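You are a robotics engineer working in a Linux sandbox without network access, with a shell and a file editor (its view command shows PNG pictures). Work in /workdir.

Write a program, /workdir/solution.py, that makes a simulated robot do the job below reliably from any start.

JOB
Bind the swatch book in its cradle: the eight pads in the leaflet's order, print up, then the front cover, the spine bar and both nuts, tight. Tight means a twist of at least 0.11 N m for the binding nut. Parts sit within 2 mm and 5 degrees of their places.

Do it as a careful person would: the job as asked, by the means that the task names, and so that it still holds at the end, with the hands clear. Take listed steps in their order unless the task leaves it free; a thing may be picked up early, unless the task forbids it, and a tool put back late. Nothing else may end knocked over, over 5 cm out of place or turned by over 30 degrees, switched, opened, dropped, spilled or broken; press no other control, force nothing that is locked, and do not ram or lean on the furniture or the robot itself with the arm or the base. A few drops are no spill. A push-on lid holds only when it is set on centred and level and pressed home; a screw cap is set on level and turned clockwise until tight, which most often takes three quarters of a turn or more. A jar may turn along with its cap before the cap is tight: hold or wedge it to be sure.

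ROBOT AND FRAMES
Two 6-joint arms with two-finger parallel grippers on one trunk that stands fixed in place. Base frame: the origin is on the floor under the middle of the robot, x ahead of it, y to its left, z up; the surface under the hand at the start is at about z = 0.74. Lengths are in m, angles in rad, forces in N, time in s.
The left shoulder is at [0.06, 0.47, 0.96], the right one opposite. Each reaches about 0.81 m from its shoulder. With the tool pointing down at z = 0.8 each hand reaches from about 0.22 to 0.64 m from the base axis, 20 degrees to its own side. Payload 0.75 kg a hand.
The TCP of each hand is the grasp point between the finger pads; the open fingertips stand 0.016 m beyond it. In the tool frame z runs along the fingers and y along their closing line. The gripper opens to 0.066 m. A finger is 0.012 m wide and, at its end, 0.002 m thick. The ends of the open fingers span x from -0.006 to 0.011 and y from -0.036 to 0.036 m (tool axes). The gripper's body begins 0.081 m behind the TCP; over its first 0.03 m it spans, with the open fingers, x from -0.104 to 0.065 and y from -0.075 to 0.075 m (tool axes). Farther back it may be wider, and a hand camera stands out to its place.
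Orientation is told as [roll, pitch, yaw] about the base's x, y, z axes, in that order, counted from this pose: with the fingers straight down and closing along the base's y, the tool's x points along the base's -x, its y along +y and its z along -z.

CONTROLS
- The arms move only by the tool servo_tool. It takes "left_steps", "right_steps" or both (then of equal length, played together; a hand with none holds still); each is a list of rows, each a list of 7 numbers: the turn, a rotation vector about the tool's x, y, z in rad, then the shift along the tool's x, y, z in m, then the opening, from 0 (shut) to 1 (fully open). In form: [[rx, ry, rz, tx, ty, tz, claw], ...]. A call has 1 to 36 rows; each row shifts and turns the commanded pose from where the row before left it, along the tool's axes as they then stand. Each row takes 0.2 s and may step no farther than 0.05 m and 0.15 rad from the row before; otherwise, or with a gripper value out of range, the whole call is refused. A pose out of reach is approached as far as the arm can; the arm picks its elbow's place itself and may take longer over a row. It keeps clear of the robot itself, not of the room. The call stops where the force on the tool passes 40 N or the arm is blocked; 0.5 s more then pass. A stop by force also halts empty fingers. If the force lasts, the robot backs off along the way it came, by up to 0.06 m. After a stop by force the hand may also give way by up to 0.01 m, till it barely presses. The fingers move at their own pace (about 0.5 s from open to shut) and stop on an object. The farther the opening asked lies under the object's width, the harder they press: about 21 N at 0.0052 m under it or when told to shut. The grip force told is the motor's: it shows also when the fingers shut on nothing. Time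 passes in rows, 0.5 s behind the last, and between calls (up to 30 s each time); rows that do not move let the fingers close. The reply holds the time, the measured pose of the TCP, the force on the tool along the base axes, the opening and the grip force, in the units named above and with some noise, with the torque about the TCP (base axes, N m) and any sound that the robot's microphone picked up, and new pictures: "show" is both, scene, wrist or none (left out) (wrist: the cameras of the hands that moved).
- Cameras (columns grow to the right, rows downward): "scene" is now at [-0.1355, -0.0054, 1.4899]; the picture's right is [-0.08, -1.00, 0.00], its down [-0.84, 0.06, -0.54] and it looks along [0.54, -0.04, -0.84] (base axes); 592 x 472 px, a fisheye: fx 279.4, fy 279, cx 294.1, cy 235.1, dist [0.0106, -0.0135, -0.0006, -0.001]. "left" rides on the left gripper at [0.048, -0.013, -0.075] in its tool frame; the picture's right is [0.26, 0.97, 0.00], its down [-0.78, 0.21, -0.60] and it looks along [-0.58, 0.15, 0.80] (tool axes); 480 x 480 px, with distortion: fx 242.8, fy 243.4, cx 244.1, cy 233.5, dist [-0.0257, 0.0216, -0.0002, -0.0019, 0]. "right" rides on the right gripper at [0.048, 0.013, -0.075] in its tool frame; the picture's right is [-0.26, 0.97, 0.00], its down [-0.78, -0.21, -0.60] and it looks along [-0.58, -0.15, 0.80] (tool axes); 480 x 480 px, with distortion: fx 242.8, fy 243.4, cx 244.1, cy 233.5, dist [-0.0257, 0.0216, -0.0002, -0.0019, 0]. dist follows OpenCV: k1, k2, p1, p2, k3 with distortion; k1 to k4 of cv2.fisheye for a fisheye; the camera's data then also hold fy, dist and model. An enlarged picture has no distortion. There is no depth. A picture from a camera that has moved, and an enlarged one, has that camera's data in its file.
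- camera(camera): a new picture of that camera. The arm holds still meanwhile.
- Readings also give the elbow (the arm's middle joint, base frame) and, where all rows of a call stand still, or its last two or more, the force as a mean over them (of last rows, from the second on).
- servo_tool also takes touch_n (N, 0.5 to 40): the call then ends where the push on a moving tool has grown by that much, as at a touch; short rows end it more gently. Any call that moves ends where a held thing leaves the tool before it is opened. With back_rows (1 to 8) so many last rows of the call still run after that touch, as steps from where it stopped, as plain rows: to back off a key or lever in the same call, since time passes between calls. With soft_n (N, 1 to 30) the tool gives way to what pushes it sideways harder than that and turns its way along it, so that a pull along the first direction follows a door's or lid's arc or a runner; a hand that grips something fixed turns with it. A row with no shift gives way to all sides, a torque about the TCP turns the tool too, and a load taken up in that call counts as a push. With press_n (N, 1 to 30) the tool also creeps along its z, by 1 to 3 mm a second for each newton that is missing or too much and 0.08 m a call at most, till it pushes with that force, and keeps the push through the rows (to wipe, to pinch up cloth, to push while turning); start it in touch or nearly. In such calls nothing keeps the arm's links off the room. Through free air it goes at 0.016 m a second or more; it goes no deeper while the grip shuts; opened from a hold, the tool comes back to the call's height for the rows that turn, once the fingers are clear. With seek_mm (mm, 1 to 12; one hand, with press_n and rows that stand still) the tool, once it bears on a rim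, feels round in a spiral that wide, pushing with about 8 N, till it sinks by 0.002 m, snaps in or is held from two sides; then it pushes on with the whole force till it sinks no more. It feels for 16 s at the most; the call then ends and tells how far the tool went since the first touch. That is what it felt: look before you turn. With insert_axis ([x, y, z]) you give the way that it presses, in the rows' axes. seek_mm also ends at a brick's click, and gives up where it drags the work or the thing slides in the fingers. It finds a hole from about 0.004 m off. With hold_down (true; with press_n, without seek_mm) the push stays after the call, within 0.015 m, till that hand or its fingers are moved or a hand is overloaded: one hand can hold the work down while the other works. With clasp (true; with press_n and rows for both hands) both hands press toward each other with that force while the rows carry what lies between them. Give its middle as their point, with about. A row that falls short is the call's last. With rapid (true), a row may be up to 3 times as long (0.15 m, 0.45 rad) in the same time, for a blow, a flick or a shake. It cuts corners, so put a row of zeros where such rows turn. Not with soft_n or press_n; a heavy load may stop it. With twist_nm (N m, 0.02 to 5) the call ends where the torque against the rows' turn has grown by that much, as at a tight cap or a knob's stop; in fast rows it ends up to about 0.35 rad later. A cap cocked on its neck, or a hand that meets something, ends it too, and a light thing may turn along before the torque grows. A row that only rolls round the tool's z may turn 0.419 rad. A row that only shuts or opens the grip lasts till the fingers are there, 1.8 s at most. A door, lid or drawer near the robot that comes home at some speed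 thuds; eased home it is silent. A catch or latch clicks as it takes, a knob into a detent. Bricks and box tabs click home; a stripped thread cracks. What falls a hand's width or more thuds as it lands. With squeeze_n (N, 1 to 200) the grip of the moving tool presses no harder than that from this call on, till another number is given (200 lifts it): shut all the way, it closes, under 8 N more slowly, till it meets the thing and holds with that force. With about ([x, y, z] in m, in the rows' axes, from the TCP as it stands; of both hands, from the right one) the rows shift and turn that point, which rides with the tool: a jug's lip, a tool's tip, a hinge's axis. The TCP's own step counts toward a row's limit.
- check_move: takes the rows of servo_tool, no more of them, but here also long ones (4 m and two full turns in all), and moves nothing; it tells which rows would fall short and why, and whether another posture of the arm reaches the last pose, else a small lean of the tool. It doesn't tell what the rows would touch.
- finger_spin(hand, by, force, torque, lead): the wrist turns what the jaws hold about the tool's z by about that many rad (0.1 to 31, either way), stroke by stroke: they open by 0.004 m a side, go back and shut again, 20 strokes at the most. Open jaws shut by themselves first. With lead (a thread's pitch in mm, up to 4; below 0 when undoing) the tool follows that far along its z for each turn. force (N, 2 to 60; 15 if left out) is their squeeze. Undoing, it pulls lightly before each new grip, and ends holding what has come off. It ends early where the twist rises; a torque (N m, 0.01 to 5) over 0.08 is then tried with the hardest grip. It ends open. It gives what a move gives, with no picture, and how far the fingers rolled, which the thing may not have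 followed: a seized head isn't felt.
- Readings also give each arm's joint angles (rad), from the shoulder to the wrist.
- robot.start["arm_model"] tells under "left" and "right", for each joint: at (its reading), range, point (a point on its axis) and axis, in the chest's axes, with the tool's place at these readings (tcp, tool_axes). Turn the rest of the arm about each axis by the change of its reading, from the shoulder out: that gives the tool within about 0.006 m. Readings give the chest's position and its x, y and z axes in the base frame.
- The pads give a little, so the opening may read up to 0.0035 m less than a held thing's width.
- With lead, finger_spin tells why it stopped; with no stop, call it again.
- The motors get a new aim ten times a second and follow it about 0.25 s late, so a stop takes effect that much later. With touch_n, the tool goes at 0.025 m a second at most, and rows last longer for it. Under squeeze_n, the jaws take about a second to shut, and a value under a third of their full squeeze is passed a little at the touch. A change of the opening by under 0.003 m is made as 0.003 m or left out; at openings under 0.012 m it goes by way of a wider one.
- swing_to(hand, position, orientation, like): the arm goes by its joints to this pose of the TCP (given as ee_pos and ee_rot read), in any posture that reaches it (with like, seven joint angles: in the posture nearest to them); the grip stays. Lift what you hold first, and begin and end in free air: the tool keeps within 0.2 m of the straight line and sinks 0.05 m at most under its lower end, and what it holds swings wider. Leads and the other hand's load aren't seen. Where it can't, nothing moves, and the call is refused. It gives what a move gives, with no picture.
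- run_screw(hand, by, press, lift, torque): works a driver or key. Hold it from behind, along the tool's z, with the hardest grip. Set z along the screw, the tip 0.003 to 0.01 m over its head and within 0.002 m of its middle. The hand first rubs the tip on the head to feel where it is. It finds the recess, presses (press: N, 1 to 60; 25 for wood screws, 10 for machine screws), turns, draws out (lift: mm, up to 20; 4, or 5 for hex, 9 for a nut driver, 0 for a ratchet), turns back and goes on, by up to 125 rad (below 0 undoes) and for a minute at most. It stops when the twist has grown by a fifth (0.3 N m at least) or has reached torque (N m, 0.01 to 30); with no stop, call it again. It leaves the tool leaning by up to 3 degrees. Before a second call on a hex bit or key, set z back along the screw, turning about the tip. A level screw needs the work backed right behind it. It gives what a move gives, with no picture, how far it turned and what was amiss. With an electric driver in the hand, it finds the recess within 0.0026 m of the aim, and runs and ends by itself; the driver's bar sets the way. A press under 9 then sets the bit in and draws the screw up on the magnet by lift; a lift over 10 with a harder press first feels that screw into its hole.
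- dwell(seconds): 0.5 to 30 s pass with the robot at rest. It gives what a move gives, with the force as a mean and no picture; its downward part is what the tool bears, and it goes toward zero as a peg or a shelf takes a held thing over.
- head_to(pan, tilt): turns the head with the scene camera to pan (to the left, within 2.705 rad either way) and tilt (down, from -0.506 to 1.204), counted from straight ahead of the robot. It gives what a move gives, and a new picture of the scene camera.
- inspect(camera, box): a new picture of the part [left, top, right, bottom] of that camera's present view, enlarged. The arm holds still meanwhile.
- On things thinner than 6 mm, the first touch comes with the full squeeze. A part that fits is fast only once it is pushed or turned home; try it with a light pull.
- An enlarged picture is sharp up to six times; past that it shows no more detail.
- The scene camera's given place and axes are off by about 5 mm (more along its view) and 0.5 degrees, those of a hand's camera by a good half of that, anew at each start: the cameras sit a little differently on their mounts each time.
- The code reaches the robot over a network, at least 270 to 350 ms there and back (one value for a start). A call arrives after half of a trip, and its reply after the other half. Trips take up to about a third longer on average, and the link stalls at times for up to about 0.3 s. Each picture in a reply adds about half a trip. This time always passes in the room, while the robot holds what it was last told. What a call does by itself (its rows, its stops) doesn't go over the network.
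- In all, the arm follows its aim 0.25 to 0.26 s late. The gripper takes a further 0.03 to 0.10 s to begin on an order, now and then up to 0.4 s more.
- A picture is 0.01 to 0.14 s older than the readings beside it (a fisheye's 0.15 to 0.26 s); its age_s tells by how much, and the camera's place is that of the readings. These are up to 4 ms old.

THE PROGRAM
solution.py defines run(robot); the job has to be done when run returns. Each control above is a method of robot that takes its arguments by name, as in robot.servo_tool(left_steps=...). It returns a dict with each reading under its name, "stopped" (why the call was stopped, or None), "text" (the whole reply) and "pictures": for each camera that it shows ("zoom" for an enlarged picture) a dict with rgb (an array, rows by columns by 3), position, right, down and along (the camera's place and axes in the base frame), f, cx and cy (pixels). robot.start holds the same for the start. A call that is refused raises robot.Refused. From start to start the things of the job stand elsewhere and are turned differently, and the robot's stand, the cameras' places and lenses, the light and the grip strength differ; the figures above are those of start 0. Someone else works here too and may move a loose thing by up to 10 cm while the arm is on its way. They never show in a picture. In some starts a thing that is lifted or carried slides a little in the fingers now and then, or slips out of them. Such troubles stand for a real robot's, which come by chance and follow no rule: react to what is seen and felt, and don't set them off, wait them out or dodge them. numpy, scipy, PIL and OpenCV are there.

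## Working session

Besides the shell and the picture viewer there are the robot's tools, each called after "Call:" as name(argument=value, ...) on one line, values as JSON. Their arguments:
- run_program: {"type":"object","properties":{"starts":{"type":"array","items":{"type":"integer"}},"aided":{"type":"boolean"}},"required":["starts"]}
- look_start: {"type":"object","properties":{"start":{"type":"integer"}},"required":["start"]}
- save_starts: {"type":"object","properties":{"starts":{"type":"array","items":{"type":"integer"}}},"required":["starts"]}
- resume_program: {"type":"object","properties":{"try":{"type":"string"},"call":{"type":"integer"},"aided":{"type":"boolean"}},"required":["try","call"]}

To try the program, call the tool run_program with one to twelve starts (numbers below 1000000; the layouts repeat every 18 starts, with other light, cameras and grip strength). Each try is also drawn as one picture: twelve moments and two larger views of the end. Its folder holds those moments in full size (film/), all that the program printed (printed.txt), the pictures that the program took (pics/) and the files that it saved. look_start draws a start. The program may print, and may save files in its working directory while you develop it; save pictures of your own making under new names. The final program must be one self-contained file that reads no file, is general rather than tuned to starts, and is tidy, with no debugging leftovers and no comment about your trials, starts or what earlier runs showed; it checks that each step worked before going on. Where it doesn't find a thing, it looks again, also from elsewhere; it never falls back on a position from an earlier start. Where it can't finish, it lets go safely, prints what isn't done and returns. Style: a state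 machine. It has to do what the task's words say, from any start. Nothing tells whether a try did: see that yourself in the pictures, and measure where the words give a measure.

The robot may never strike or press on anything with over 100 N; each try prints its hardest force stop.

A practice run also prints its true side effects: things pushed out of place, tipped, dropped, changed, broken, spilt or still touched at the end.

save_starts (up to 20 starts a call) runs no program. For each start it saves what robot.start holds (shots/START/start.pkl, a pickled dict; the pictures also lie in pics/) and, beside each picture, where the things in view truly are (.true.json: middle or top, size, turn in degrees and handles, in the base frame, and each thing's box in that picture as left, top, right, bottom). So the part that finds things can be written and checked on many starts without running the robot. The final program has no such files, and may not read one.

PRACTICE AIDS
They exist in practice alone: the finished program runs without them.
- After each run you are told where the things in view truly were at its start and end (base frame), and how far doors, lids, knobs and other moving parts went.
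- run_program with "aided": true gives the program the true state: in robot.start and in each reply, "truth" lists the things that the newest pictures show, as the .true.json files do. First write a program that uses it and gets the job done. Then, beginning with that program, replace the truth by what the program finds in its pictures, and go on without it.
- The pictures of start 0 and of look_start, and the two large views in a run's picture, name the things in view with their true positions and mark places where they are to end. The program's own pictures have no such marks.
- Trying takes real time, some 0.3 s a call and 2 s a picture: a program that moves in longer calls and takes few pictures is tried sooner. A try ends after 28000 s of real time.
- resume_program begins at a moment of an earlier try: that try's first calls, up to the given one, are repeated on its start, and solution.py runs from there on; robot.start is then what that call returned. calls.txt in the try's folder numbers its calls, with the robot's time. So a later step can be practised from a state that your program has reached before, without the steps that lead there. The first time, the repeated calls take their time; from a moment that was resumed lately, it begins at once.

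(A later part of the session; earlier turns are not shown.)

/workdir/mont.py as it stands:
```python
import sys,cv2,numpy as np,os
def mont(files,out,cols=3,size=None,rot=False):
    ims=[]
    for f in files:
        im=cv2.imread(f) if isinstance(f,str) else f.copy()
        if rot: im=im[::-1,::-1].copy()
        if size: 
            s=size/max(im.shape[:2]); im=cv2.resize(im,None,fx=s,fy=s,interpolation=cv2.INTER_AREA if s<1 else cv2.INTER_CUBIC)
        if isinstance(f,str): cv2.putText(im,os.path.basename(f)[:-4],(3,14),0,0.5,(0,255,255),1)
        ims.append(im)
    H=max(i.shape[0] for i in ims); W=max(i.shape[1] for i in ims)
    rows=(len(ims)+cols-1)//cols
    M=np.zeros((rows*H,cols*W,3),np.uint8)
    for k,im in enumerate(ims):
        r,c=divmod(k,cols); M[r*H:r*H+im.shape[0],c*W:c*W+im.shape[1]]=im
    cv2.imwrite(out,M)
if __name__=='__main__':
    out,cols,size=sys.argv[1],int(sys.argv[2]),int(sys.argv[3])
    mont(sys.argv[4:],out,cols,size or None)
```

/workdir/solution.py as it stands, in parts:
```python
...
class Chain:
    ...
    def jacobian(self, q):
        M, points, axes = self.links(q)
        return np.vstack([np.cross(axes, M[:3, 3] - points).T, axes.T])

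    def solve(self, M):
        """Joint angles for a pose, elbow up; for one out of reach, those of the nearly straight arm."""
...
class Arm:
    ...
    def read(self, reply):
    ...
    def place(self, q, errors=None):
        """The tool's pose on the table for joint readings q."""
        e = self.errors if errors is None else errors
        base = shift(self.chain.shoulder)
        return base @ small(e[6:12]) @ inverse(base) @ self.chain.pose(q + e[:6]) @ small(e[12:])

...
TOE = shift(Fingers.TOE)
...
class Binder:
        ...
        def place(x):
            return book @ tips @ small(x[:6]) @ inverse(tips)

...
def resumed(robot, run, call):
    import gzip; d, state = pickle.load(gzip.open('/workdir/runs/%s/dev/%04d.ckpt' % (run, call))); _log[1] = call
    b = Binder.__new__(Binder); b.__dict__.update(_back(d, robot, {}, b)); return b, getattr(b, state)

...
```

```bash
cd /workdir; cat > t16.py <<'EOF'
import sys, numpy as np, gzip, pickle
exec(open('solution.py').read().split("\ndef run(robot)")[0])
run, c0, c1 = sys.argv[1], int(sys.argv[2]), int(sys.argv[3])
calls=[l.split() for l in open(f'runs/{run}/calls.txt') if l[0].isdigit()]
rec=np.loadtxt(f'runs/{run}/rec.txt')
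mv=[int(c[0]) for c in calls if c[3] in ('servo_tool','swing_to')]
print(len(mv),len(rec))
import glob,os
cks=sorted(int(os.path.basename(f)[:4]) for f in glob.glob(f'runs/{run}/dev/*.ckpt'))
ck=max(c for c in cks if c<=c0)
class R: Refused=Exception; start={}
b,_=resumed(R(),run,ck)
for c,r in zip(mv,rec):
    if c0<=c<=c1:
        arm=b.arms[0 if r[0] else 1]
        q,aim,tq=r[1:7],r[7:13],r[13:19]
        F=np.linalg.solve(arm.chain.jacobian(q).T,tq)
        print(c,arm.hand[0],(arm.place(q)@TOE)[:3,3]*1e3,'q-aim',(q-aim)*1e3,'F',F[:3], 'tq',tq)
EOF
python3 t16.py 044_start79 454 503; python3 mont.py tmp/a.jpg 2 800 runs/044_start79/dev/0458* runs/044_start79/dev/0482* runs/044_start79/dev/0498* runs/044_start79/dev/0502*
```

```text
495 495
454 r [579.42 -16.72 820.88] q-aim [ -2.65   6.46  -8.05 -15.08   8.99   5.76] F [-6.7 -5.8  1.2] tq [-0.02  0.08  1.61 -0.02  0.94  0.04]
455 r [579.76 -16.47 820.37] q-aim [ -2.62   2.21  -8.24 -13.42   5.39   5.57] F [-2.2 -2.1  4. ] tq [-0.01 -2.17 -0.66 -0.02  0.14 -0.06]
456 r [579.82 -16.4  820.4 ] q-aim [-4.06 -3.28 -8.26 -2.49  5.42  0.77] F [-3.2 -1.7  5.2] tq [ 0.58 -3.1  -1.19  0.15 -0.07 -0.  ]
457 r [579.81 -16.53 820.4 ] q-aim [-4.13  7.68 -9.13 -4.05  7.41  1.9 ] F [-5.  -3.9  2.8] tq [ 0.17 -1.38  0.24  0.08  0.33  0.05]
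459 r [579.68 -16.58 820.49] q-aim [-3.92 13.29 -9.87 -6.21  9.3   2.04] F [-1.2  0.1  1.2] tq [ 0.66 -0.66 -0.21  0.04  0.09 -0.05]
460 r [579.35 -16.79 820.47] q-aim [ -4.02  19.   -11.26  -8.05  14.25   3.86] F [-5.  -3.9  0.5] tq [0.18 0.24 1.23 0.01 0.66 0.04]
461 r [579.65 -16.68 821.16] q-aim [ -4.33  24.58 -13.02  -7.95  15.93   1.8 ] F [-5.6 -4.  -1. ] tq [ 0.41  1.33  1.98 -0.02  0.95  0.02]
462 r [581.29 -17.81 821.46] q-aim [ -4.33  30.6  -14.46 -27.01  13.71  24.54] F [ 5.4  4.2 -2.4] tq [-0.2   0.92 -0.66 -0.08 -0.59 -0.07]
463 r [580.44 -16.34 822.22] q-aim [ -4.38  35.67 -13.66  -8.07  12.4    1.95] F [ 7.7  5.6 -2.4] tq [-0.51  0.58 -1.36 -0.07 -1.   -0.07]
464 r [580.35 -16.28 823.53] q-aim [ -4.3   38.99 -13.23  -8.44  13.76   3.72] F [10.4  8.8 -4.9] tq [-0.18  1.62 -1.57  0.02 -1.46 -0.02]
465 r [581.02 -15.98 826.71] q-aim [-4.59 38.22 -6.55 -2.53  3.85 -4.93] F [12.2  9.9 -4.2] tq [-0.33  1.23 -2.07 -0.01 -1.54 -0.05]
466 r [580.49 -16.39 826.96] q-aim [-4.67 42.6  -6.76 -4.97  9.22 -1.08] F [ 4.9  2.8 -5.1] tq [-0.83  2.69  0.53 -0.11 -0.38  0.03]
467 r [581.38 -16.79 831.43] q-aim [ -4.21  40.94  -6.78 -19.2   11.48  18.07] F [ 5.5  5.1 -4.2] tq [ 0.2   2.26  0.07  0.04 -0.3   0.03]
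468 r [582.27 -16.32 836.55] q-aim [ -4.25  39.51  -7.3  -21.08  11.64  18.41] F [ 6.1  4.2 -4.8] tq [-0.62  2.48  0.14 -0.04 -0.5   0.05]
469 r [558.89 -41.35 829.52] q-aim [-3.68 14.62 -1.5  -9.36  0.02  4.59] F [ 3.9  2.3 -0.9] tq [-0.56  0.06 -0.93 -0.02 -0.6  -0.  ]
472 r [580.13 -17.72 838.27] q-aim [ -7.12   0.84   8.18 -12.18   0.3    9.2 ] F [-10.2  -7.2   1.3] tq [0.82 0.25 2.39 0.04 1.5  0.04]
473 r [580.88  -9.72 834.59] q-aim [ -1.18   4.25 -14.39 -21.66  11.2   20.76] F [1.1 1.4 2.1] tq [ 0.28 -1.47 -1.14  0.01 -0.33 -0.07]
474 r [579.6  -15.59 826.83] q-aim [ -1.31   5.39 -10.93 -22.69  11.17  23.07] F [-2.  -1.   3.4] tq [ 0.42 -1.87 -0.64  0.02  0.11 -0.04]
475 r [580.51 -14.52 830.54] q-aim [ -0.83   2.79 -10.79 -21.07   7.75  19.75] F [1.6 0.8 2.2] tq [-0.25 -1.49 -1.14 -0.04 -0.33 -0.05]
476 r [579.6  -14.92 826.35] q-aim [ -1.16   1.56  -6.52 -12.65   3.25  10.78] F [0.9 1.2 2. ] tq [ 0.24 -1.38 -1.03  0.06 -0.28 -0.01]
477 r [579.19 -15.59 821.94] q-aim [-2.29  2.06 -5.27 -4.91  0.96 -1.03] F [1.2 1.2 3. ] tq [ 0.16 -2.11 -1.51  0.07 -0.44 -0.03]
478 r [578.95 -16.01 820.44] q-aim [-2.38 -2.05 -4.76 -5.96  1.35  6.36] F [-6.9 -5.6  3.8] tq [ 0.23 -1.59  0.66  0.06  0.74  0.04]
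479 r [579.36 -15.03 819.85] q-aim [ -0.37  -3.82 -10.49 -14.99   0.87  11.96] F [-5.4 -3.6  5.6] tq [ 0.57 -3.22 -0.82  0.11  0.08 -0.01]
480 r [579.55 -14.79 819.65] q-aim [ -0.82  -4.6  -14.5  -12.9    3.95   9.86] F [-5.  -2.5  6.6] tq [ 1.03 -3.87 -1.32  0.17  0.02 -0.05]
481 r [579.34 -15.81 816.67] q-aim [ -1.87  11.03 -15.49 -13.29   6.73   9.82] F [-3.5 -1.8  1.8] tq [ 0.61 -1.01 -0.    0.1   0.11  0.01]
483 r [579.09 -15.82 816.87] q-aim [ -2.24  16.86 -17.34 -12.05  11.43   7.53] F [2.2 1.8 0.1] tq [-0.05 -0.37 -0.71 -0.04 -0.37 -0.05]
484 r [579.11 -15.9  816.86] q-aim [ -2.45  22.52 -16.97 -11.65  11.41   6.31] F [-2.7 -1.9 -1.6] tq [ 0.15  1.3   1.29 -0.01  0.46  0.04]
485 r [579.02 -15.85 816.93] q-aim [ -1.31  27.98 -16.93 -19.4   11.31  16.  ] F [ 6.   5.2 -1.7] tq [ 0.02  0.35 -1.17  0.15 -0.72  0.07]
486 r [579.05 -15.9  816.92] q-aim [ -0.8   33.65 -16.85 -24.11  11.11  22.53] F [ 4.5  4.6 -4.4] tq [ 0.28  1.93 -0.13  0.11 -0.62  0.06]
487 r [578.91 -15.88 817.08] q-aim [ -2.03  38.13 -13.2  -12.21   7.78   6.06] F [13.8 10.6 -5.3] tq [-0.74  1.6  -2.17 -0.05 -1.72 -0.04]
488 r [578.33 -16.06 817.27] q-aim [ -1.28  42.45 -12.48 -17.57  11.04   7.96] F [ 8.2  7.  -5.7] tq [-0.04  2.57 -0.44 -0.08 -0.82 -0.08]
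489 r [578.16 -16.21 817.55] q-aim [ -1.38  46.22  -8.57 -15.47   7.83   7.4 ] F [ 6.6  5.4 -7.3] tq [-0.21  3.67  0.52 -0.13 -0.58 -0.06]
490 r [578.43 -16.29 818.4 ] q-aim [ -1.94  50.95  -9.13 -15.01   9.08  11.17] F [12.6 10.2 -7.1] tq [-0.36  3.07 -1.06 -0.06 -1.23 -0.04]
491 r [578.35 -16.74 819.63] q-aim [-3.22 53.29 -6.26 -9.71 10.05  6.83] F [12.3  8.7 -7.8] tq [-1.03  3.63 -0.54 -0.13 -1.11 -0.01]
492 r [578.17 -17.31 821.17] q-aim [ -3.72  55.19  -4.95 -12.45  14.39   8.34] F [ 4.3  3.2 -9.1] tq [-0.33  5.35  2.12 -0.08  0.12  0.06]
493 r [578.45 -17.2  822.22] q-aim [-4.7  59.16 -3.13 -5.17 11.89  2.89] F [13.9 11.  -8.6] tq [-0.52  4.04 -0.73 -0.07 -1.2  -0.02]
494 r [578.07 -17.71 822.98] q-aim [-4.9  62.52 -2.65 -8.68 16.97  3.71] F [  3.4   3.1 -10.3] tq [-0.01  6.25  2.81 -0.08  0.38  0.07]
495 r [580.44 -17.54 824.84] q-aim [ -5.33  67.6   -2.32 -13.62   4.8   16.13] F [ 18.7  14.2 -10.7] tq [-1.09  4.79 -1.37 -0.03 -1.84  0.07]
496 r [580.05 -17.53 824.8 ] q-aim [ -4.56  72.96  -2.32 -18.08   6.8   18.97] F [ 11.8   9.8 -12.8] tq [-0.31  6.68  1.07 -0.01 -0.85  0.08]
497 r [578.06 -15.72 824.32] q-aim [ -2.88  16.46   5.93   6.52  -0.62 -16.31] F [4.5 3.2 1.6] tq [-0.31 -1.49 -1.81 -0.01 -0.74 -0.06]
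499 r [578.11 -15.85 824.1 ] q-aim [-1.76 16.48  6.16 -2.86 -1.59  2.5 ] F [2.5 1.9 0.4] tq [-0.17 -0.82 -1.14  0.07 -0.67  0.01]
500 r [575.28 -16.89 824.62] q-aim [-0.26 41.43  8.99  0.03 -6.24 -3.9 ] F [ 5.1  4.5 -4.9] tq [-0.07  2.23 -0.05 -0.01 -0.7   0.01]
501 r [554.82 -16.81 831.97] q-aim [  817.83   443.39 -1361.76 -1255.88  -139.97  2362.6 ] F [-9.3 -7.2 -0.5] tq [ 0.6   1.6   3.23 -0.12  1.86 -0.01]
503 r [555.04 -16.55 831.57] q-aim [ 0.44  2.37 -3.77 -2.95  2.11  0.95] F [-8.4 -6.5  0.3] tq [ 0.54  0.91  2.58 -0.03  1.56  0.03]Traceback (most recent call last):
  File "/workdir/mont.py", line 19, in <module>
    mont(sys.argv[4:],out,cols,size or None)
    ~~~~^^^^^^^^^^^^^^^^^^^^^^^^^^^^^^^^^^^^
  File "/workdir/mont.py", line 8, in mont
    s=size/max(im.shape[:2]); im=cv2.resize(im,None,fx=s,fy=s,interpolation=cv2.INTER_AREA if s<1 else cv2.INTER_CUBIC)
               ^^^^^^^^
AttributeError: 'NoneType' object has no attribute 'shape'
```

View /workdir/tmp/a.jpg

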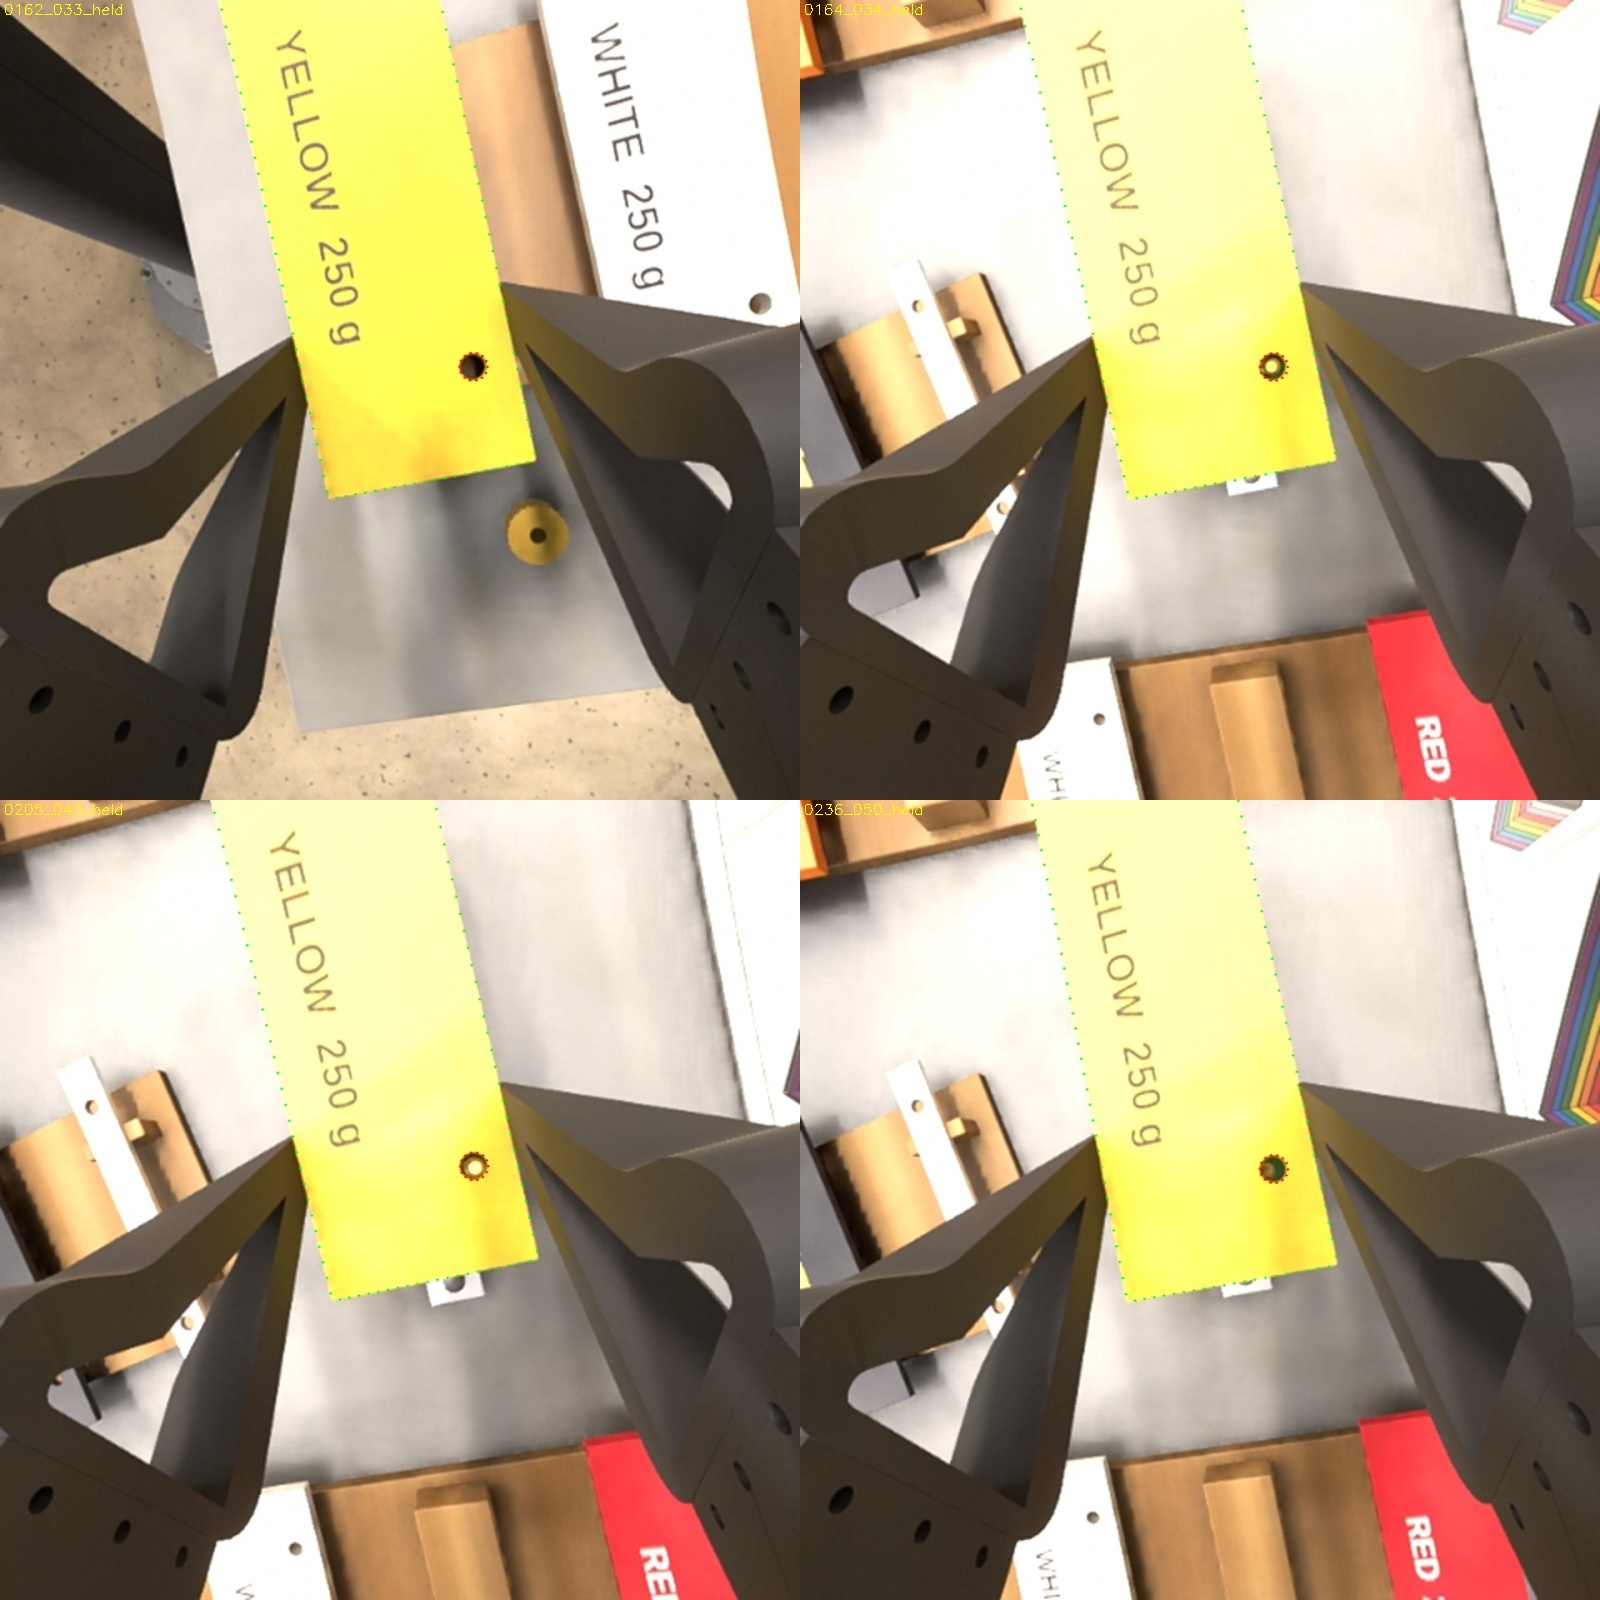

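```bash
cd /workdir; grep -h "TRIAL" runs/04[34]_start*/log.txt | awk '{print $3,$4,$5}' | sort -k2,2g | tr '\n' ';'; echo; for s in 81 88; do echo == $s; grep -n -B12 -A14 "STOPPED" runs/044_start$s/log.txt | cut -c1-190 | head -40; done
```

```text
right -3.389 [1.58;right -3.02 [;right -1.113 [;right -0.7194 [-0.;right -0.6713 [;right -0.6554 [-0.26;right -0.6036 [;right -0.4228 [;right -0.4224 [-0.2;right -0.3691 [;right -0.3573 [;right -0.3535 [-0.41;right -0.3511 [1.01;right -0.3356 [;right -0.2719 [-0.07;right -0.271 [1.28;right -0.2468 [;right -0.2384 [;right -0.2275 [-0.4;right -0.2068 [-0.52;right -0.206 [;right -0.1885 [1.42;right -0.1804 [-0.56;right -0.1699 [;right -0.1631 [0.17;right -0.1606 [0.54;right -0.1495 [1.23;right -0.137 [;right -0.1283 [1.1;right -0.0656 [-0.46;right -0.05717 [-0.1;right -0.03544 [;right -0.03029 [1.04;right -0.02917 [-0.8;right 0.02392 [-0.82;right 0.06537 [0.86;right 0.07317 [;right 0.1003 [;right 0.1011 [0.58;right 0.1438 [;right 0.1461 [;right 0.1782 [0.8;right 0.1907 [;right 0.192 [-0.25;right 0.2167 [;right 0.225 [-0.05;right 0.2473 [-0.26;right 0.2864 [-1.;right 0.4213 [-0.01;right 0.6166 [;right 0.7277 [;right 0.7464 [-0.64;right 0.889 [-0.02;right 2.39 [-0.13;right 2.581 [-0.05;again 2.583 ;right 2.672 [-0.46;right 2.672 [-0.67;right 2.708 [;left 2.757 [-0.14;right 2.802 [-0.26;right 2.865 [;left 2.934 [;left 2.995 [-0.69;right 3.09 [;right 3.102 [-0.12;right 3.125 [;right 3.195 [;right 3.206 [-0.18;right 3.213 [-0.03;right 3.234 [-0.76;right 3.24 [-0.57;right 3.253 [-0.95;right 3.306 [-0.16;right 3.319 [-0.71;right 3.325 [-0.75;right 3.357 [;right 3.397 [-0.71;right 3.433 [-0.44;right 3.501 [-1.27;right 3.553 [-0.11;right 3.558 [-0.35;right 3.596 [-0.18;right 3.631 [-0.09;right 3.67 [-0.28;right 3.884 [-0.92;left 3.932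 [-0.46;
== 81
148- 173   grasp right 3 1.481 (0.04, 39, 0)
149- 176 book left [-1.38 -1.66 -1.74  0.44  0.17 -3.05 -0.   -0.08  0.03  7.66 -1.45 -5.74] [1.0] [1.0, 0.95]
150- 176 == pick ['orange'] t=419 real=416
151- 178 above left [-0.4   1.33  0.48  5.07 -0.64  2.85] 1  [233.47 139.27  60.29]
152- 179   hover [-1.08  1.48 -0.31  4.88  9.36  4.83]
153- 180 down left [-0.11  0.16 -0.57  5.21  0.93  0.07] 1  None
154- 181   sink [345.21 230.1  758.96] 0
155- 182   sink [345.16 230.2  756.71] 0
156- 182 at grasp [ 1.37 -0.36  0.27  1.75  7.22  0.98]
157- 183 width 0.0512
158- 185 held left [ 0.24  1.13  0.04 -3.19 -3.27 -8.05] 0.9779  None
159- 185 == thread ['orange'] t=437 real=429
160: 186 STOPPED servo_tool stopped in row 10 (left hand): the held thing left the tool; the commanded pose is now the measured one
161- 186 TROUBLE the left arm met something
162- 187 == recover ['orange'] t=441 real=433
163- 190 == survey ['orange'] t=447 real=436
164- 194 survey ['orange'] {'orange': [0.344, 0.191, 0.763], 'red': [0.586, -0.219, 0.762], 'pink': [0.513, 0.196, 0.763], 'white': [0.42, -0.196, 0.762], 'cover': [0.326, 0.013, 0.761], 'ba
165- 198 survey ['orange'] {'orange': [0.344, 0.191, 0.763], 'red': [0.585, -0.217, 0.762], 'pink': [0.511, 0.198, 0.763], 'white': [0.419, -0.194, 0.761], 'cover': [0.325, 0.015, 0.761], 'b
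166- 202 survey ['orange'] {'orange': [0.344, 0.191, 0.763], 'red': [0.587, -0.222, 0.762], 'pink': [0.513, 0.194, 0.764], 'white': [0.421, -0.198, 0.762], 'cover': [0.327, 0.011, 0.761], 'b
167- 203 TROUBLE not found: orange
168- 204 == recover ['orange'] t=476 real=475
169- 204 == survey ['orange'] t=476 real=475
170- 207 survey ['orange'] {'orange': [0.344, 0.191, 0.763], 'red': [0.586, -0.219, 0.762], 'pink': [0.513, 0.196, 0.764], 'white': [0.42, -0.196, 0.762], 'cover': [0.326, 0.013, 0.761], 'ba
171- 211 survey ['orange'] {'orange': [0.344, 0.191, 0.763], 'red': [0.586, -0.217, 0.762], 'pink': [0.511, 0.198, 0.763], 'white': [0.419, -0.194, 0.761], 'cover': [0.325, 0.015, 0.761], 'b
172- 215 survey ['orange'] {'orange': [0.344, 0.191, 0.763], 'red': [0.587, -0.222, 0.762], 'pink': [0.513, 0.194, 0.764], 'white': [0.421, -0.198, 0.762], 'cover': [0.327, 0.011, 0.761], 'b
173- 216 TROUBLE not found: orange
174- 217 == recover ['orange'] t=502 real=513
== 88
146- 166   grasp left 2 0.4185 (0.03, 35, 0)
147- 166 == pick ['yellow'] t=367 real=397
148- 168 above left [-1.05  0.89  1.81  0.2  -2.88 -2.79] 1  [216.8  182.56  48.93]
149- 169   hover [ -0.8   -2.33   2.55 -11.47   7.5   -0.68]
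150- 170   hover [  1.41   0.46  -0.87 -10.27   8.2    0.45]
151- 171 down left [-0.   -0.22 -0.26  0.39 -1.18  1.29] 1  None
152- 172   sink [380.87 -78.33 760.07] 0
153- 173   sink [380.47 -77.95 757.22] 0
154- 173 at grasp [ -0.14   1.77   0.06   3.4  -15.19   4.12]
155- 174 width 0.0515
156- 176 held left [  0.89  -1.22   0.79  -1.08 -17.32   9.18] 1  None
157- 176 == thread ['yellow'] t=388 real=413
158: 177 STOPPED servo_tool stopped in row 8 (left hand): the held thing left the tool; the commanded pose is now the measured one
159- 177 TROUBLE the left arm met something
160- 178 == recover ['yellow'] t=391 real=416
161- 181 == survey ['yellow'] t=397 real=419
162- 185 survey ['yellow'] {'yellow': [0.38, -0.119, 0.763], 'orange': [0.356, 0.329, 0.764], 'red': [0.631, -0.13, 0.763], 'pink': [0.523, 0.345, 0.763], 'white': [0.464, -0.123, 0.763], 'c
163- 189 survey ['yellow'] {'yellow': [0.38, -0.119, 0.763], 'orange': [0.355, 0.327, 0.763], 'red': [0.63, -0.132, 0.763], 'pink': [0.523, 0.343, 0.763], 'white': [0.463, -0.125, 0.763], 'c
164- 193 survey ['yellow'] {'yellow': [0.38, -0.119, 0.763], 'orange': [0.357, 0.332, 0.764], 'red': [0.633, -0.128, 0.763], 'pink': [0.525, 0.347, 0.764], 'white': [0.465, -0.121, 0.764], '
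165- 194 TROUBLE not found: yellow
166- 195 == recover ['yellow'] t=427 real=460
167- 195 == survey ['yellow'] t=427 real=460
168- 198 survey ['yellow'] {'yellow': [0.38, -0.119, 0.763], 'orange': [0.356, 0.329, 0.764], 'red': [0.631, -0.13, 0.763], 'pink': [0.523, 0.345, 0.763], 'white': [0.464, -0.123, 0.763], 'c
169- 202 survey ['yellow'] {'yellow': [0.38, -0.119, 0.763], 'orange': [0.355, 0.327, 0.763], 'red': [0.631, -0.132, 0.763], 'pink': [0.522, 0.343, 0.763], 'white': [0.463, -0.125, 0.763], '
170- 206 survey ['yellow'] {'yellow': [0.38, -0.119, 0.763], 'orange': [0.358, 0.332, 0.764], 'red': [0.633, -0.128, 0.763], 'pink': [0.526, 0.348, 0.764], 'white': [0.465, -0.121, 0.764], '
171- 207 TROUBLE not found: yellow
172- 208 == recover ['yellow'] t=452 real=495
```

```bash
cd /workdir; grep -H "STOPPED" runs/04[0-4]_start*/log.txt | cut -c1-210
```

```text
runs/040_start40/log.txt: 471 STOPPED servo_tool stopped in row 15 (right hand): the held thing left the tool; the commanded pose is now the measured one
runs/040_start41/log.txt:  63 STOPPED servo_tool stopped in row 6 (right hand): the held thing left the tool; the commanded pose is now the measured one
runs/040_start42/log.txt: 185 STOPPED servo_tool stopped in row 15 (right hand): the held thing left the tool; the commanded pose is now the measured one
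runs/040_start44/log.txt: 209 STOPPED servo_tool stopped in row 13 (right hand): the held thing left the tool; the commanded pose is now the measured one
runs/040_start45/log.txt: 229 STOPPED servo_tool stopped in row 1 (right hand): the force on the tool passed its limit at 40 N (the readings are from after the stop); the commanded pose is now the measured one
runs/042_start37/log.txt: 230 STOPPED servo_tool stopped in row 15 (right hand): the held thing left the tool; the commanded pose is now the measured one
runs/042_start40/log.txt:  94 STOPPED servo_tool stopped in row 8 (right hand): the held thing left the tool; the commanded pose is now the measured one
runs/042_start47/log.txt:  62 STOPPED servo_tool stopped in row 6 (right hand): the held thing left the tool; the commanded pose is now the measured one
runs/043_start55/log.txt: 330 STOPPED servo_tool stopped in row 1 (left hand): the held thing left the tool; the commanded pose is now the measured one
runs/043_start62/log.txt:  62 STOPPED servo_tool stopped in row 6 (right hand): the held thing left the tool; the commanded pose is now the measured one
runs/043_start62/log.txt: 403 STOPPED servo_tool stopped in row 6 (right hand): the held thing left the tool; the commanded pose is now the measured one
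runs/043_start65/log.txt: 404 STOPPED servo_tool stopped in row 9 (right hand): the held thing left the tool; the commanded pose is now the measured one
runs/043_start65/log.txt: 450 STOPPED servo_tool stopped in row 7 (right hand): the held thing left the tool; the commanded pose is now the measured one
runs/044_start79/log.txt: 116 STOPPED servo_tool stopped in row 6 (left hand): the held thing left the tool; the commanded pose is now the measured one
runs/044_start79/log.txt: 335 STOPPED servo_tool stopped in row 6 (right hand): the held thing left the tool; the commanded pose is now the measured one
runs/044_start79/log.txt: 501 STOPPED servo_tool stopped in row 6 (right hand): the force on the tool passed its limit at 40 N (the readings are from after the stop); the commanded pose is now the measured one
runs/044_start81/log.txt: 186 STOPPED servo_tool stopped in row 10 (left hand): the held thing left the tool; the commanded pose is now the measured one
runs/044_start88/log.txt: 177 STOPPED servo_tool stopped in row 8 (left hand): the held thing left the tool; the commanded pose is now the measured one
```

```bash
cd /workdir; ls runs/044_start81/dev | awk -F_ '$1>=186 && $1<=194'; ls runs/044_start88/dev | awk -F_ '$1>=177 && $1<=185';  python3 mont.py tmp/a.jpg 2 750 runs/044_start81/dev/0203*trouble.jpg runs/044_start81/dev/0194*plan.jpg runs/044_start88/dev/0194*trouble.jpg runs/044_start88/dev/0185*plan.jpg
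```

```text
0187_038_trouble.jpg
0194_039_plan.jpg
0178_032_trouble.jpg
0185_033_plan.jpg[ WARN:0@0.007] global loadsave.cpp:275 findDecoder imread_('runs/044_start81/dev/0203*trouble.jpg'): can't open/read file: check file path/integrity
Traceback (most recent call last):
  File "/workdir/mont.py", line 19, in <module>
    mont(sys.argv[4:],out,cols,size or None)
    ~~~~^^^^^^^^^^^^^^^^^^^^^^^^^^^^^^^^^^^^
  File "/workdir/mont.py", line 8, in mont
    s=size/max(im.shape[:2]); im=cv2.resize(im,None,fx=s,fy=s,interpolation=cv2.INTER_AREA if s<1 else cv2.INTER_CUBIC)
               ^^^^^^^^
AttributeError: 'NoneType' object has no attribute 'shape'
```

View /workdir/tmp/a.jpg

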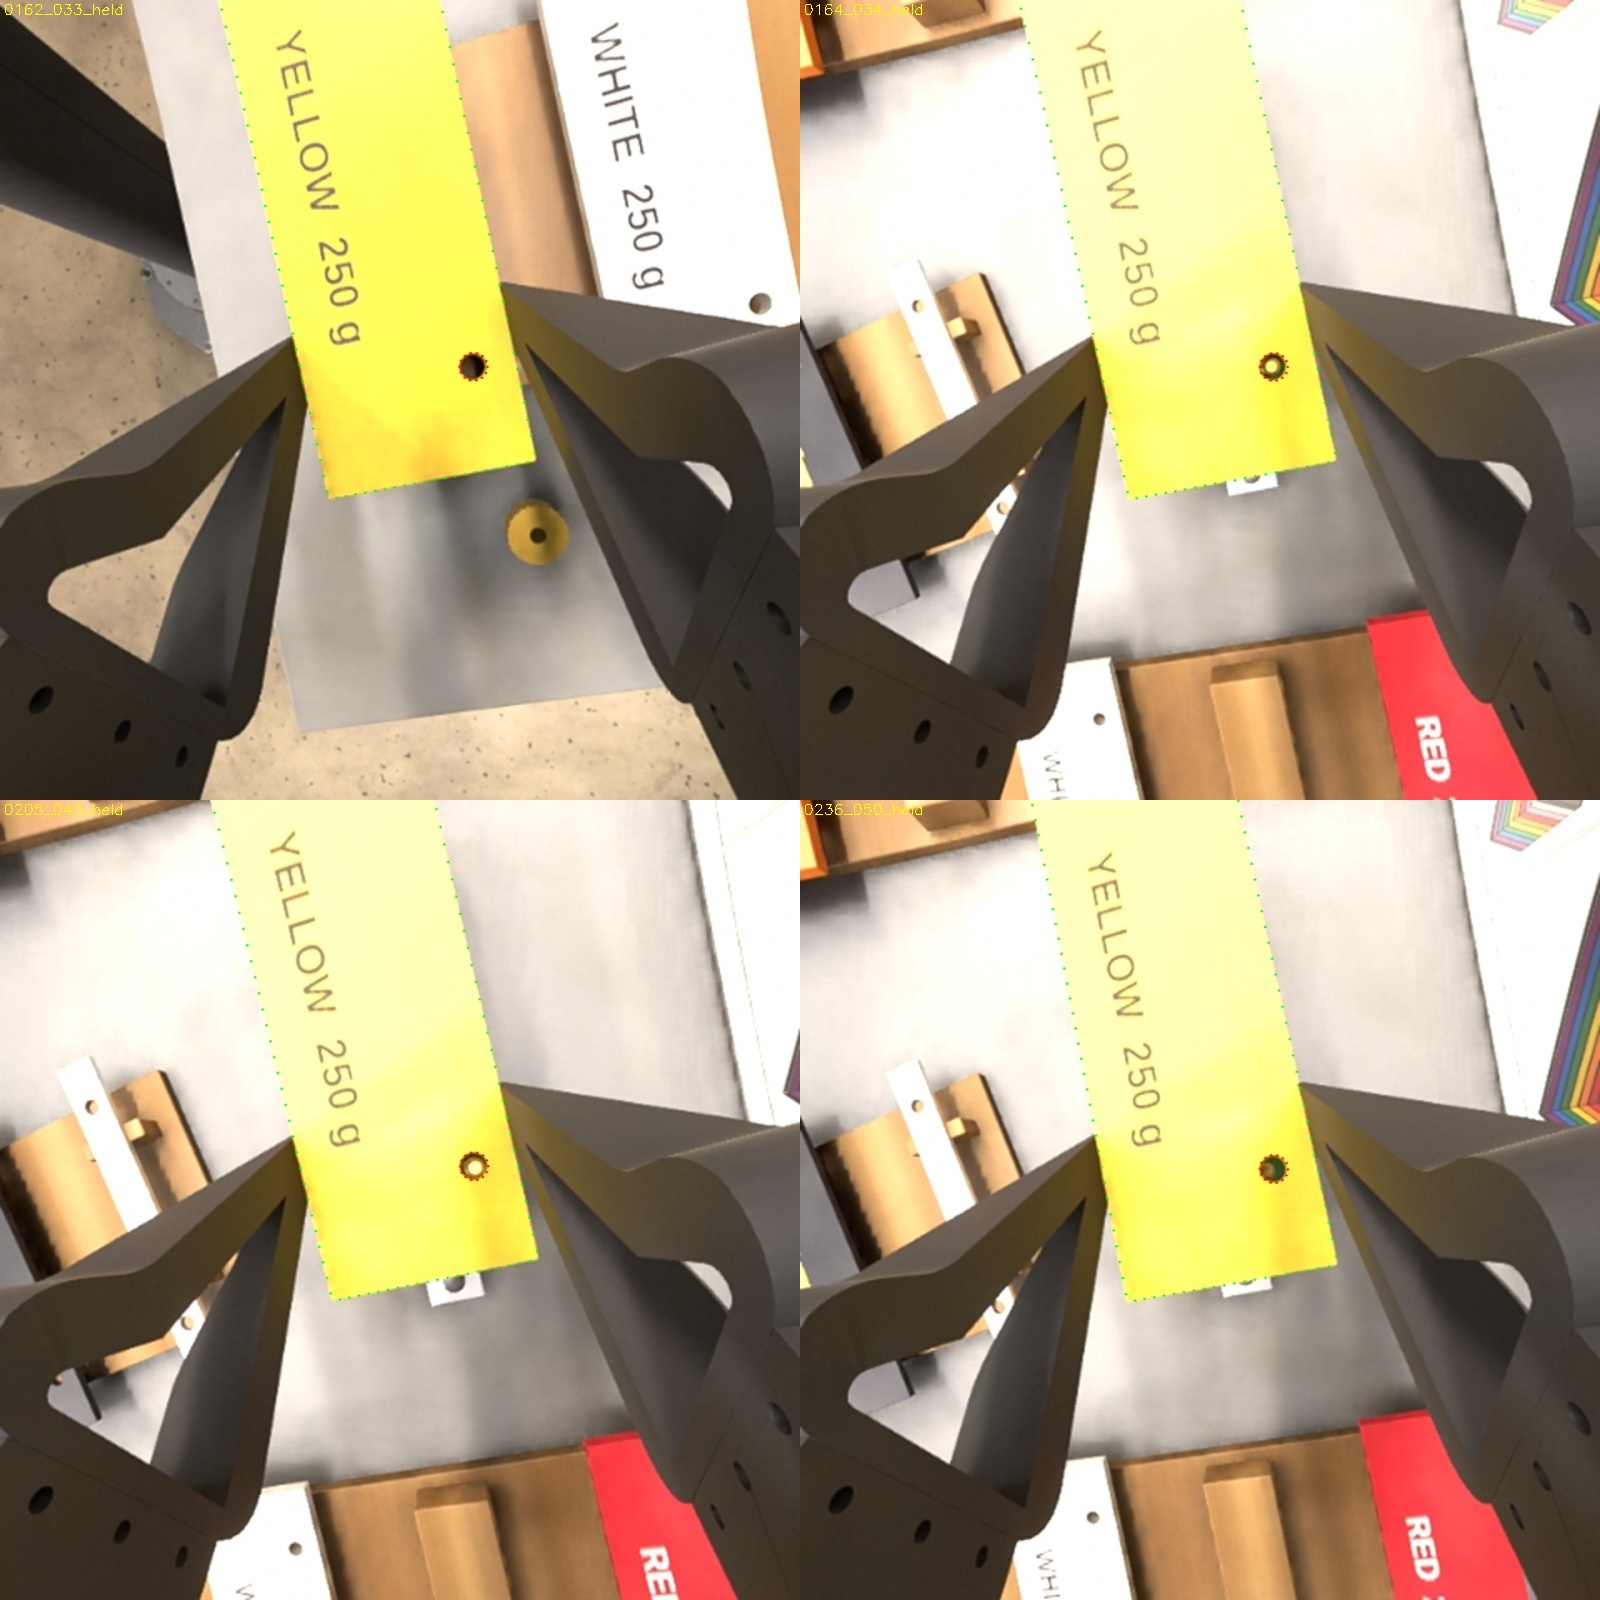

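```bash
cd /workdir; rm tmp/a.jpg; python3 mont.py tmp/a.jpg 2 650 runs/044_start81/dev/0204*trouble.jpg runs/044_start81/dev/0194*plan.jpg runs/044_start88/dev/0195*trouble.jpg runs/044_start88/dev/0185*plan.jpg; ls -la tmp/a.jpg
```

```text
-rw-r--r-- 1 agent agent 316887 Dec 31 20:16 tmp/a.jpg
```

View /workdir/tmp/a.jpg

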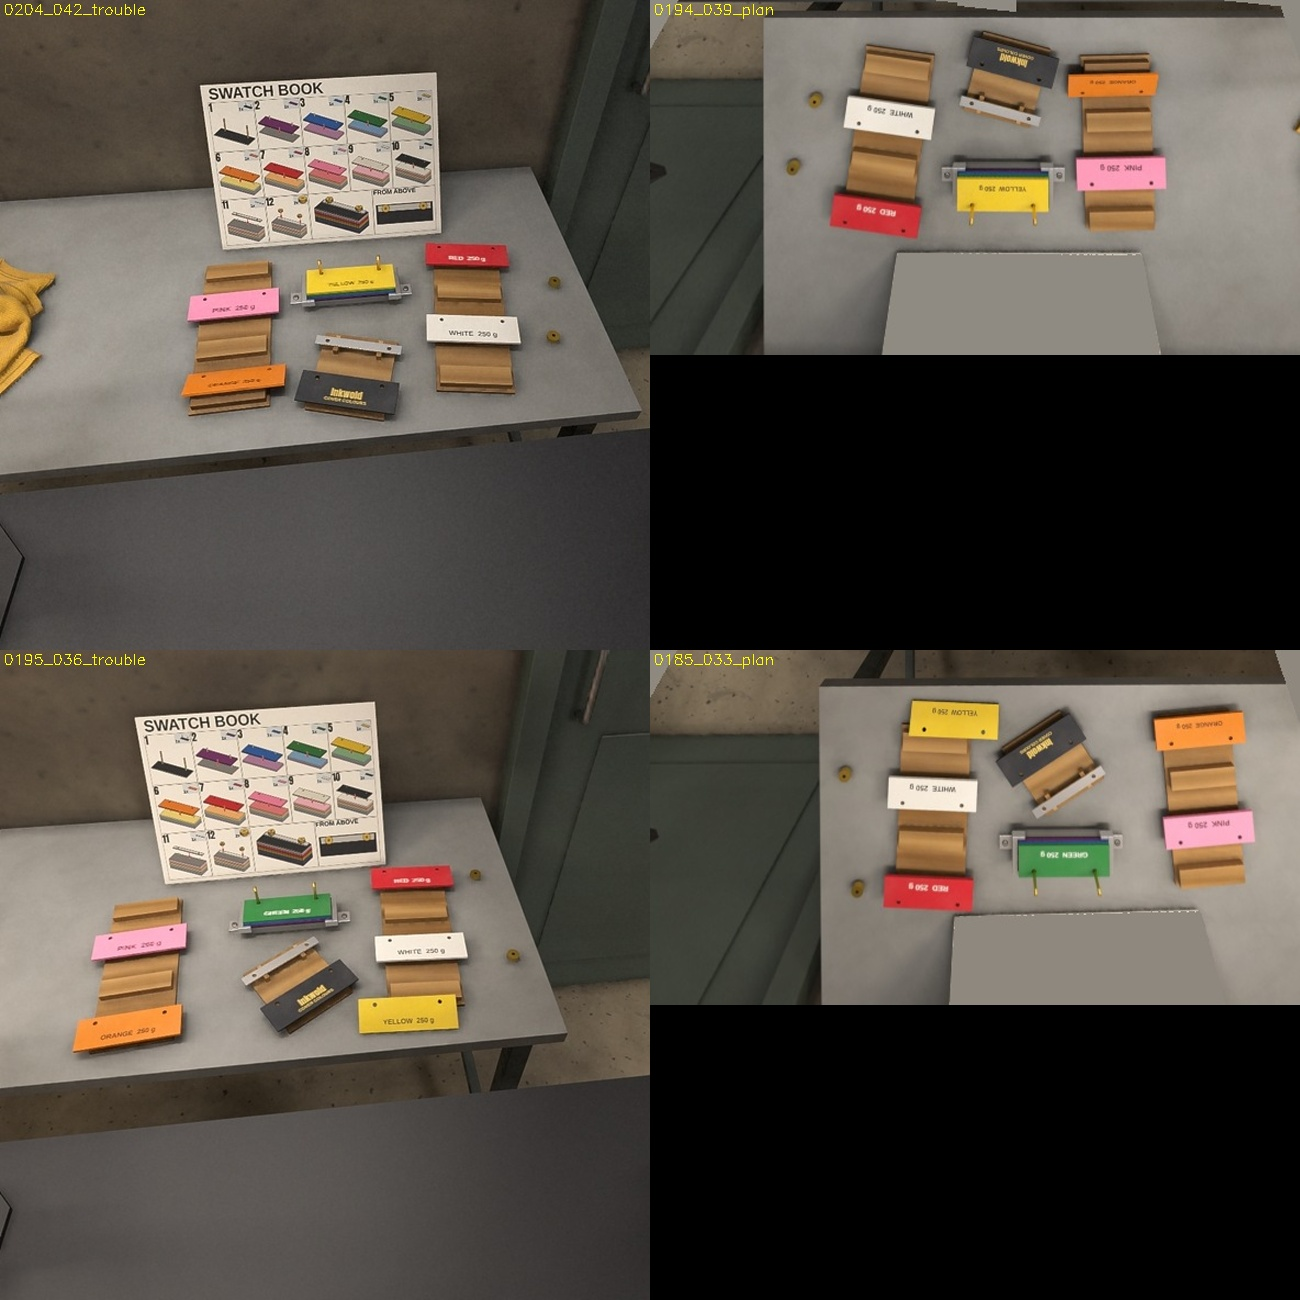

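```bash
cd /workdir; awk '$1>=305 && $1<=345' runs/044_start85/log.txt | grep -v "grasp " | cut -c1-200; ls runs/044_start85/dev | awk -F_ '$1>=320 && $1<=342'
```

```text
 305   hover [  1.39  -0.62   1.25 -13.25   7.2    1.2 ]
 306 down right [ 0.01  0.47 -0.49  0.89  1.38 -2.86] 1  None
 307   sink [ 409.03 -287.18  758.83] 0
 308   sink [ 408.68 -287.26  756.79] 0
 309 width 0.0517
 311 held right [ -0.9   -1.87  -0.05  -8.63   1.38 -27.96] 0.9107  None
 311 == thread ['white'] t=720 real=683
 313 held right [ 0.03 -0.08  0.04  9.23 -1.16  0.69] 0.9706  None
 314   hover [ 0.52 -1.49 -0.02  1.17 -0.47 -4.78]
 315   hover [ 0.77  0.7   0.23  2.53 -0.75 -2.03]
 316   hover [ 0.49  0.39  0.06  2.02  0.27 -2.07]
 318   sink [546.2   -7.17 821.46] 1.473
 319   sink [546.41  -7.03 819.25] 1.756
 320   sink [546.51  -6.96 819.34] 3.044
 321   sink [546.8   -6.67 819.38] 4.285
 322   sink [547.31  -6.52 819.2 ] 5.306
 324   dip [547.12  -6.4  819.22] 1.487 [-0.4  0.   5.4]
 325   dip [547.21  -6.41 819.23] 3 [ 0.7 -0.1  5.3]
 326   dip [547.3   -6.45 819.21] 4.48 [-3.7 -3.   6. ]
 327   dip [547.38  -6.47 819.2 ] 5.964 [ 0.8 -0.7  6.5]
 328   dip [547.65  -6.3  818.46] 6.724 [2.8 0.5 7. ]
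 330 held right [-0.34 -0.41  0.33 24.16 -9.84  9.02] 1  None
 331   sink [548.37  -5.57 819.14] 7.555
 332 released 16.25 5.536
 334 == check_plate ['white'] t=759 real=757
 336 book right [ 1.24  0.28 -6.67  1.6   4.25 -1.45  0.05  0.05 -1.67 14.59 16.96 -0.36] [0.6929824561403509] [0.0, 0.2]
 338 book right [ 0.9   1.35 -1.78  0.42 -1.21  6.21  0.31  0.22 -0.41  0.37 -3.75  3.24] [0.7982456140350878] [0.0, 0.3]
 340 book right [-0.04 -1.31 -8.4   2.19 -1.22  2.69  0.56  0.67 -2.08 10.21 -2.57  7.03] [0.6929824561403509] [0.0, 0.8]
 340 TROUBLE the white doesn't lie on the book
 341 == recover ['white'] t=765 real=762
 343 == survey ['white'] t=770 real=764
0330_067_held.jpg
0336_068_book.jpg
0338_069_book.jpg
0340_070_book.jpg
0341_071_trouble.jpg
```

```bash
cd /workdir; rm tmp/a.jpg; python3 mont.py tmp/a.jpg 2 700 runs/044_start85/dev/0317*hover.jpg runs/044_start85/dev/0330*held.jpg runs/044_start85/dev/0336*book.jpg runs/044_start85/dev/0341*trouble.jpg; ls tmp/a.jpg; python3 t16.py 044_start85 316 335 | cut -c1-130
```

```text
tmp/a.jpg
251 251
316 r [529.82 -47.19 821.75] q-aim [  0.86  -1.76 -11.53  -5.75  11.61   5.05] F [0.7 1.3 2.6] tq [ 0.46 -1.56 -1.04  0.28 -0.03 -
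318 r [529.92 -47.07 818.33] q-aim [  0.87  -4.64 -10.57  -5.79  11.82   6.94] F [2.2 0.1 1.7] tq [-0.67 -1.08 -0.9   0.   -0.22 -
319 r [530.12 -46.92 816.08] q-aim [  0.7   -4.33 -11.46  -4.88  11.72   6.65] F [1.4 0.4 3.2] tq [-0.24 -2.   -1.34  0.17 -0.2  -
320 r [530.22 -46.84 816.1 ] q-aim [  0.22  -6.04 -11.78  -3.5   13.51   6.72] F [-3.2 -2.3  4.3] tq [ 0.34 -1.95 -0.23  0.16  0.7
321 r [530.55 -46.56 815.98] q-aim [ -0.47  -7.1  -12.12   0.    13.81   3.15] F [-4.7 -4.6  6.1] tq [-0.1  -2.81 -0.24  0.07  1.0
322 r [531.06 -46.41 815.74] q-aim [ -0.41  -8.52 -12.6   -0.7   12.93   3.2 ] F [-2.8 -3.3  7.1] tq [-0.24 -3.65 -1.14  0.27  0.6
323 r [530.95 -46.29 815.74] q-aim [ -0.4    0.38 -10.47   5.46   4.65  -4.86] F [-6.1 -3.7  5.1] tq [ 0.74 -2.42 -0.03  0.22  0.9
324 r [530.86 -46.28 815.74] q-aim [ -0.47  -2.05 -10.26   5.52   4.87  -5.05] F [-0.4  0.   5.4] tq [ 0.21 -3.3  -1.79  0.53 -0.0
325 r [530.95 -46.29 815.74] q-aim [ -0.69  -4.33 -10.34   5.6    4.82  -5.25] F [ 0.7 -0.1  5.3] tq [-0.22 -3.24 -1.88  0.37 -0.1
326 r [530.95 -46.29 815.74] q-aim [ -0.87  -6.68 -10.22   5.82   4.88  -3.25] F [-3.7 -3.   6. ] tq [ 0.23 -3.03 -0.74  0.28  0.7
327 r [530.97 -46.28 815.75] q-aim [ -0.98  -9.06 -10.14   5.8    4.86  -1.5 ] F [ 0.8 -0.7  6.5] tq [-0.53 -3.91 -2.19  0.44 -0.1
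328 r [531.13 -46.07 814.96] q-aim [ -0.78 -10.73  -8.21   7.51   0.61  -1.89] F [2.8 0.5 7. ] tq [-0.78 -4.5  -2.98  0.55 -0.56 -
329 r [531.03 -46.1  814.76] q-aim [-0.43 -0.12 -8.72  5.87  0.93  0.48] F [-0.9 -0.7  4.1] tq [-0.08 -2.55 -1.28  0.42 -0.12  0.0
331 r [532.34 -45.82 814.53] q-aim [ -1.95 -10.46 -10.86   7.74   4.53  -5.4 ] F [3.3 1.2 8.4] tq [-0.69 -5.45 -3.66  0.75 -0.73 -
332 r [531.68 -45.92 814.6 ] q-aim [ -1.77   1.09  -6.78  15.21  -5.52 -14.51] F [1.  1.8 5.1] tq [ 0.26 -3.65 -2.53  0.71 -0.71 -
333 r [529.65 -46.9  813.43] q-aim [-0.87  1.92 -7.94  7.13  4.7  -4.35] F [-4.9 -2.6  0.7] tq [ 0.69  0.17  1.14 -0.05  0.85  0.0
334 r [524.07 -50.56 816.14] q-aim [-1.2  33.11  1.43  8.23  4.18 -6.01] F [-0.1  0.1 -4.3] tq [-0.04  2.39  1.23 -0.35 -0.14  0.0
335 r [531.47 -41.58 850.  ] q-aim [ -1.67  32.88 -16.56  -5.62   9.88   3.87] F [11.2  6.2 -2.9] tq [-1.64  0.66 -2.1  -0.06 -2.1
```

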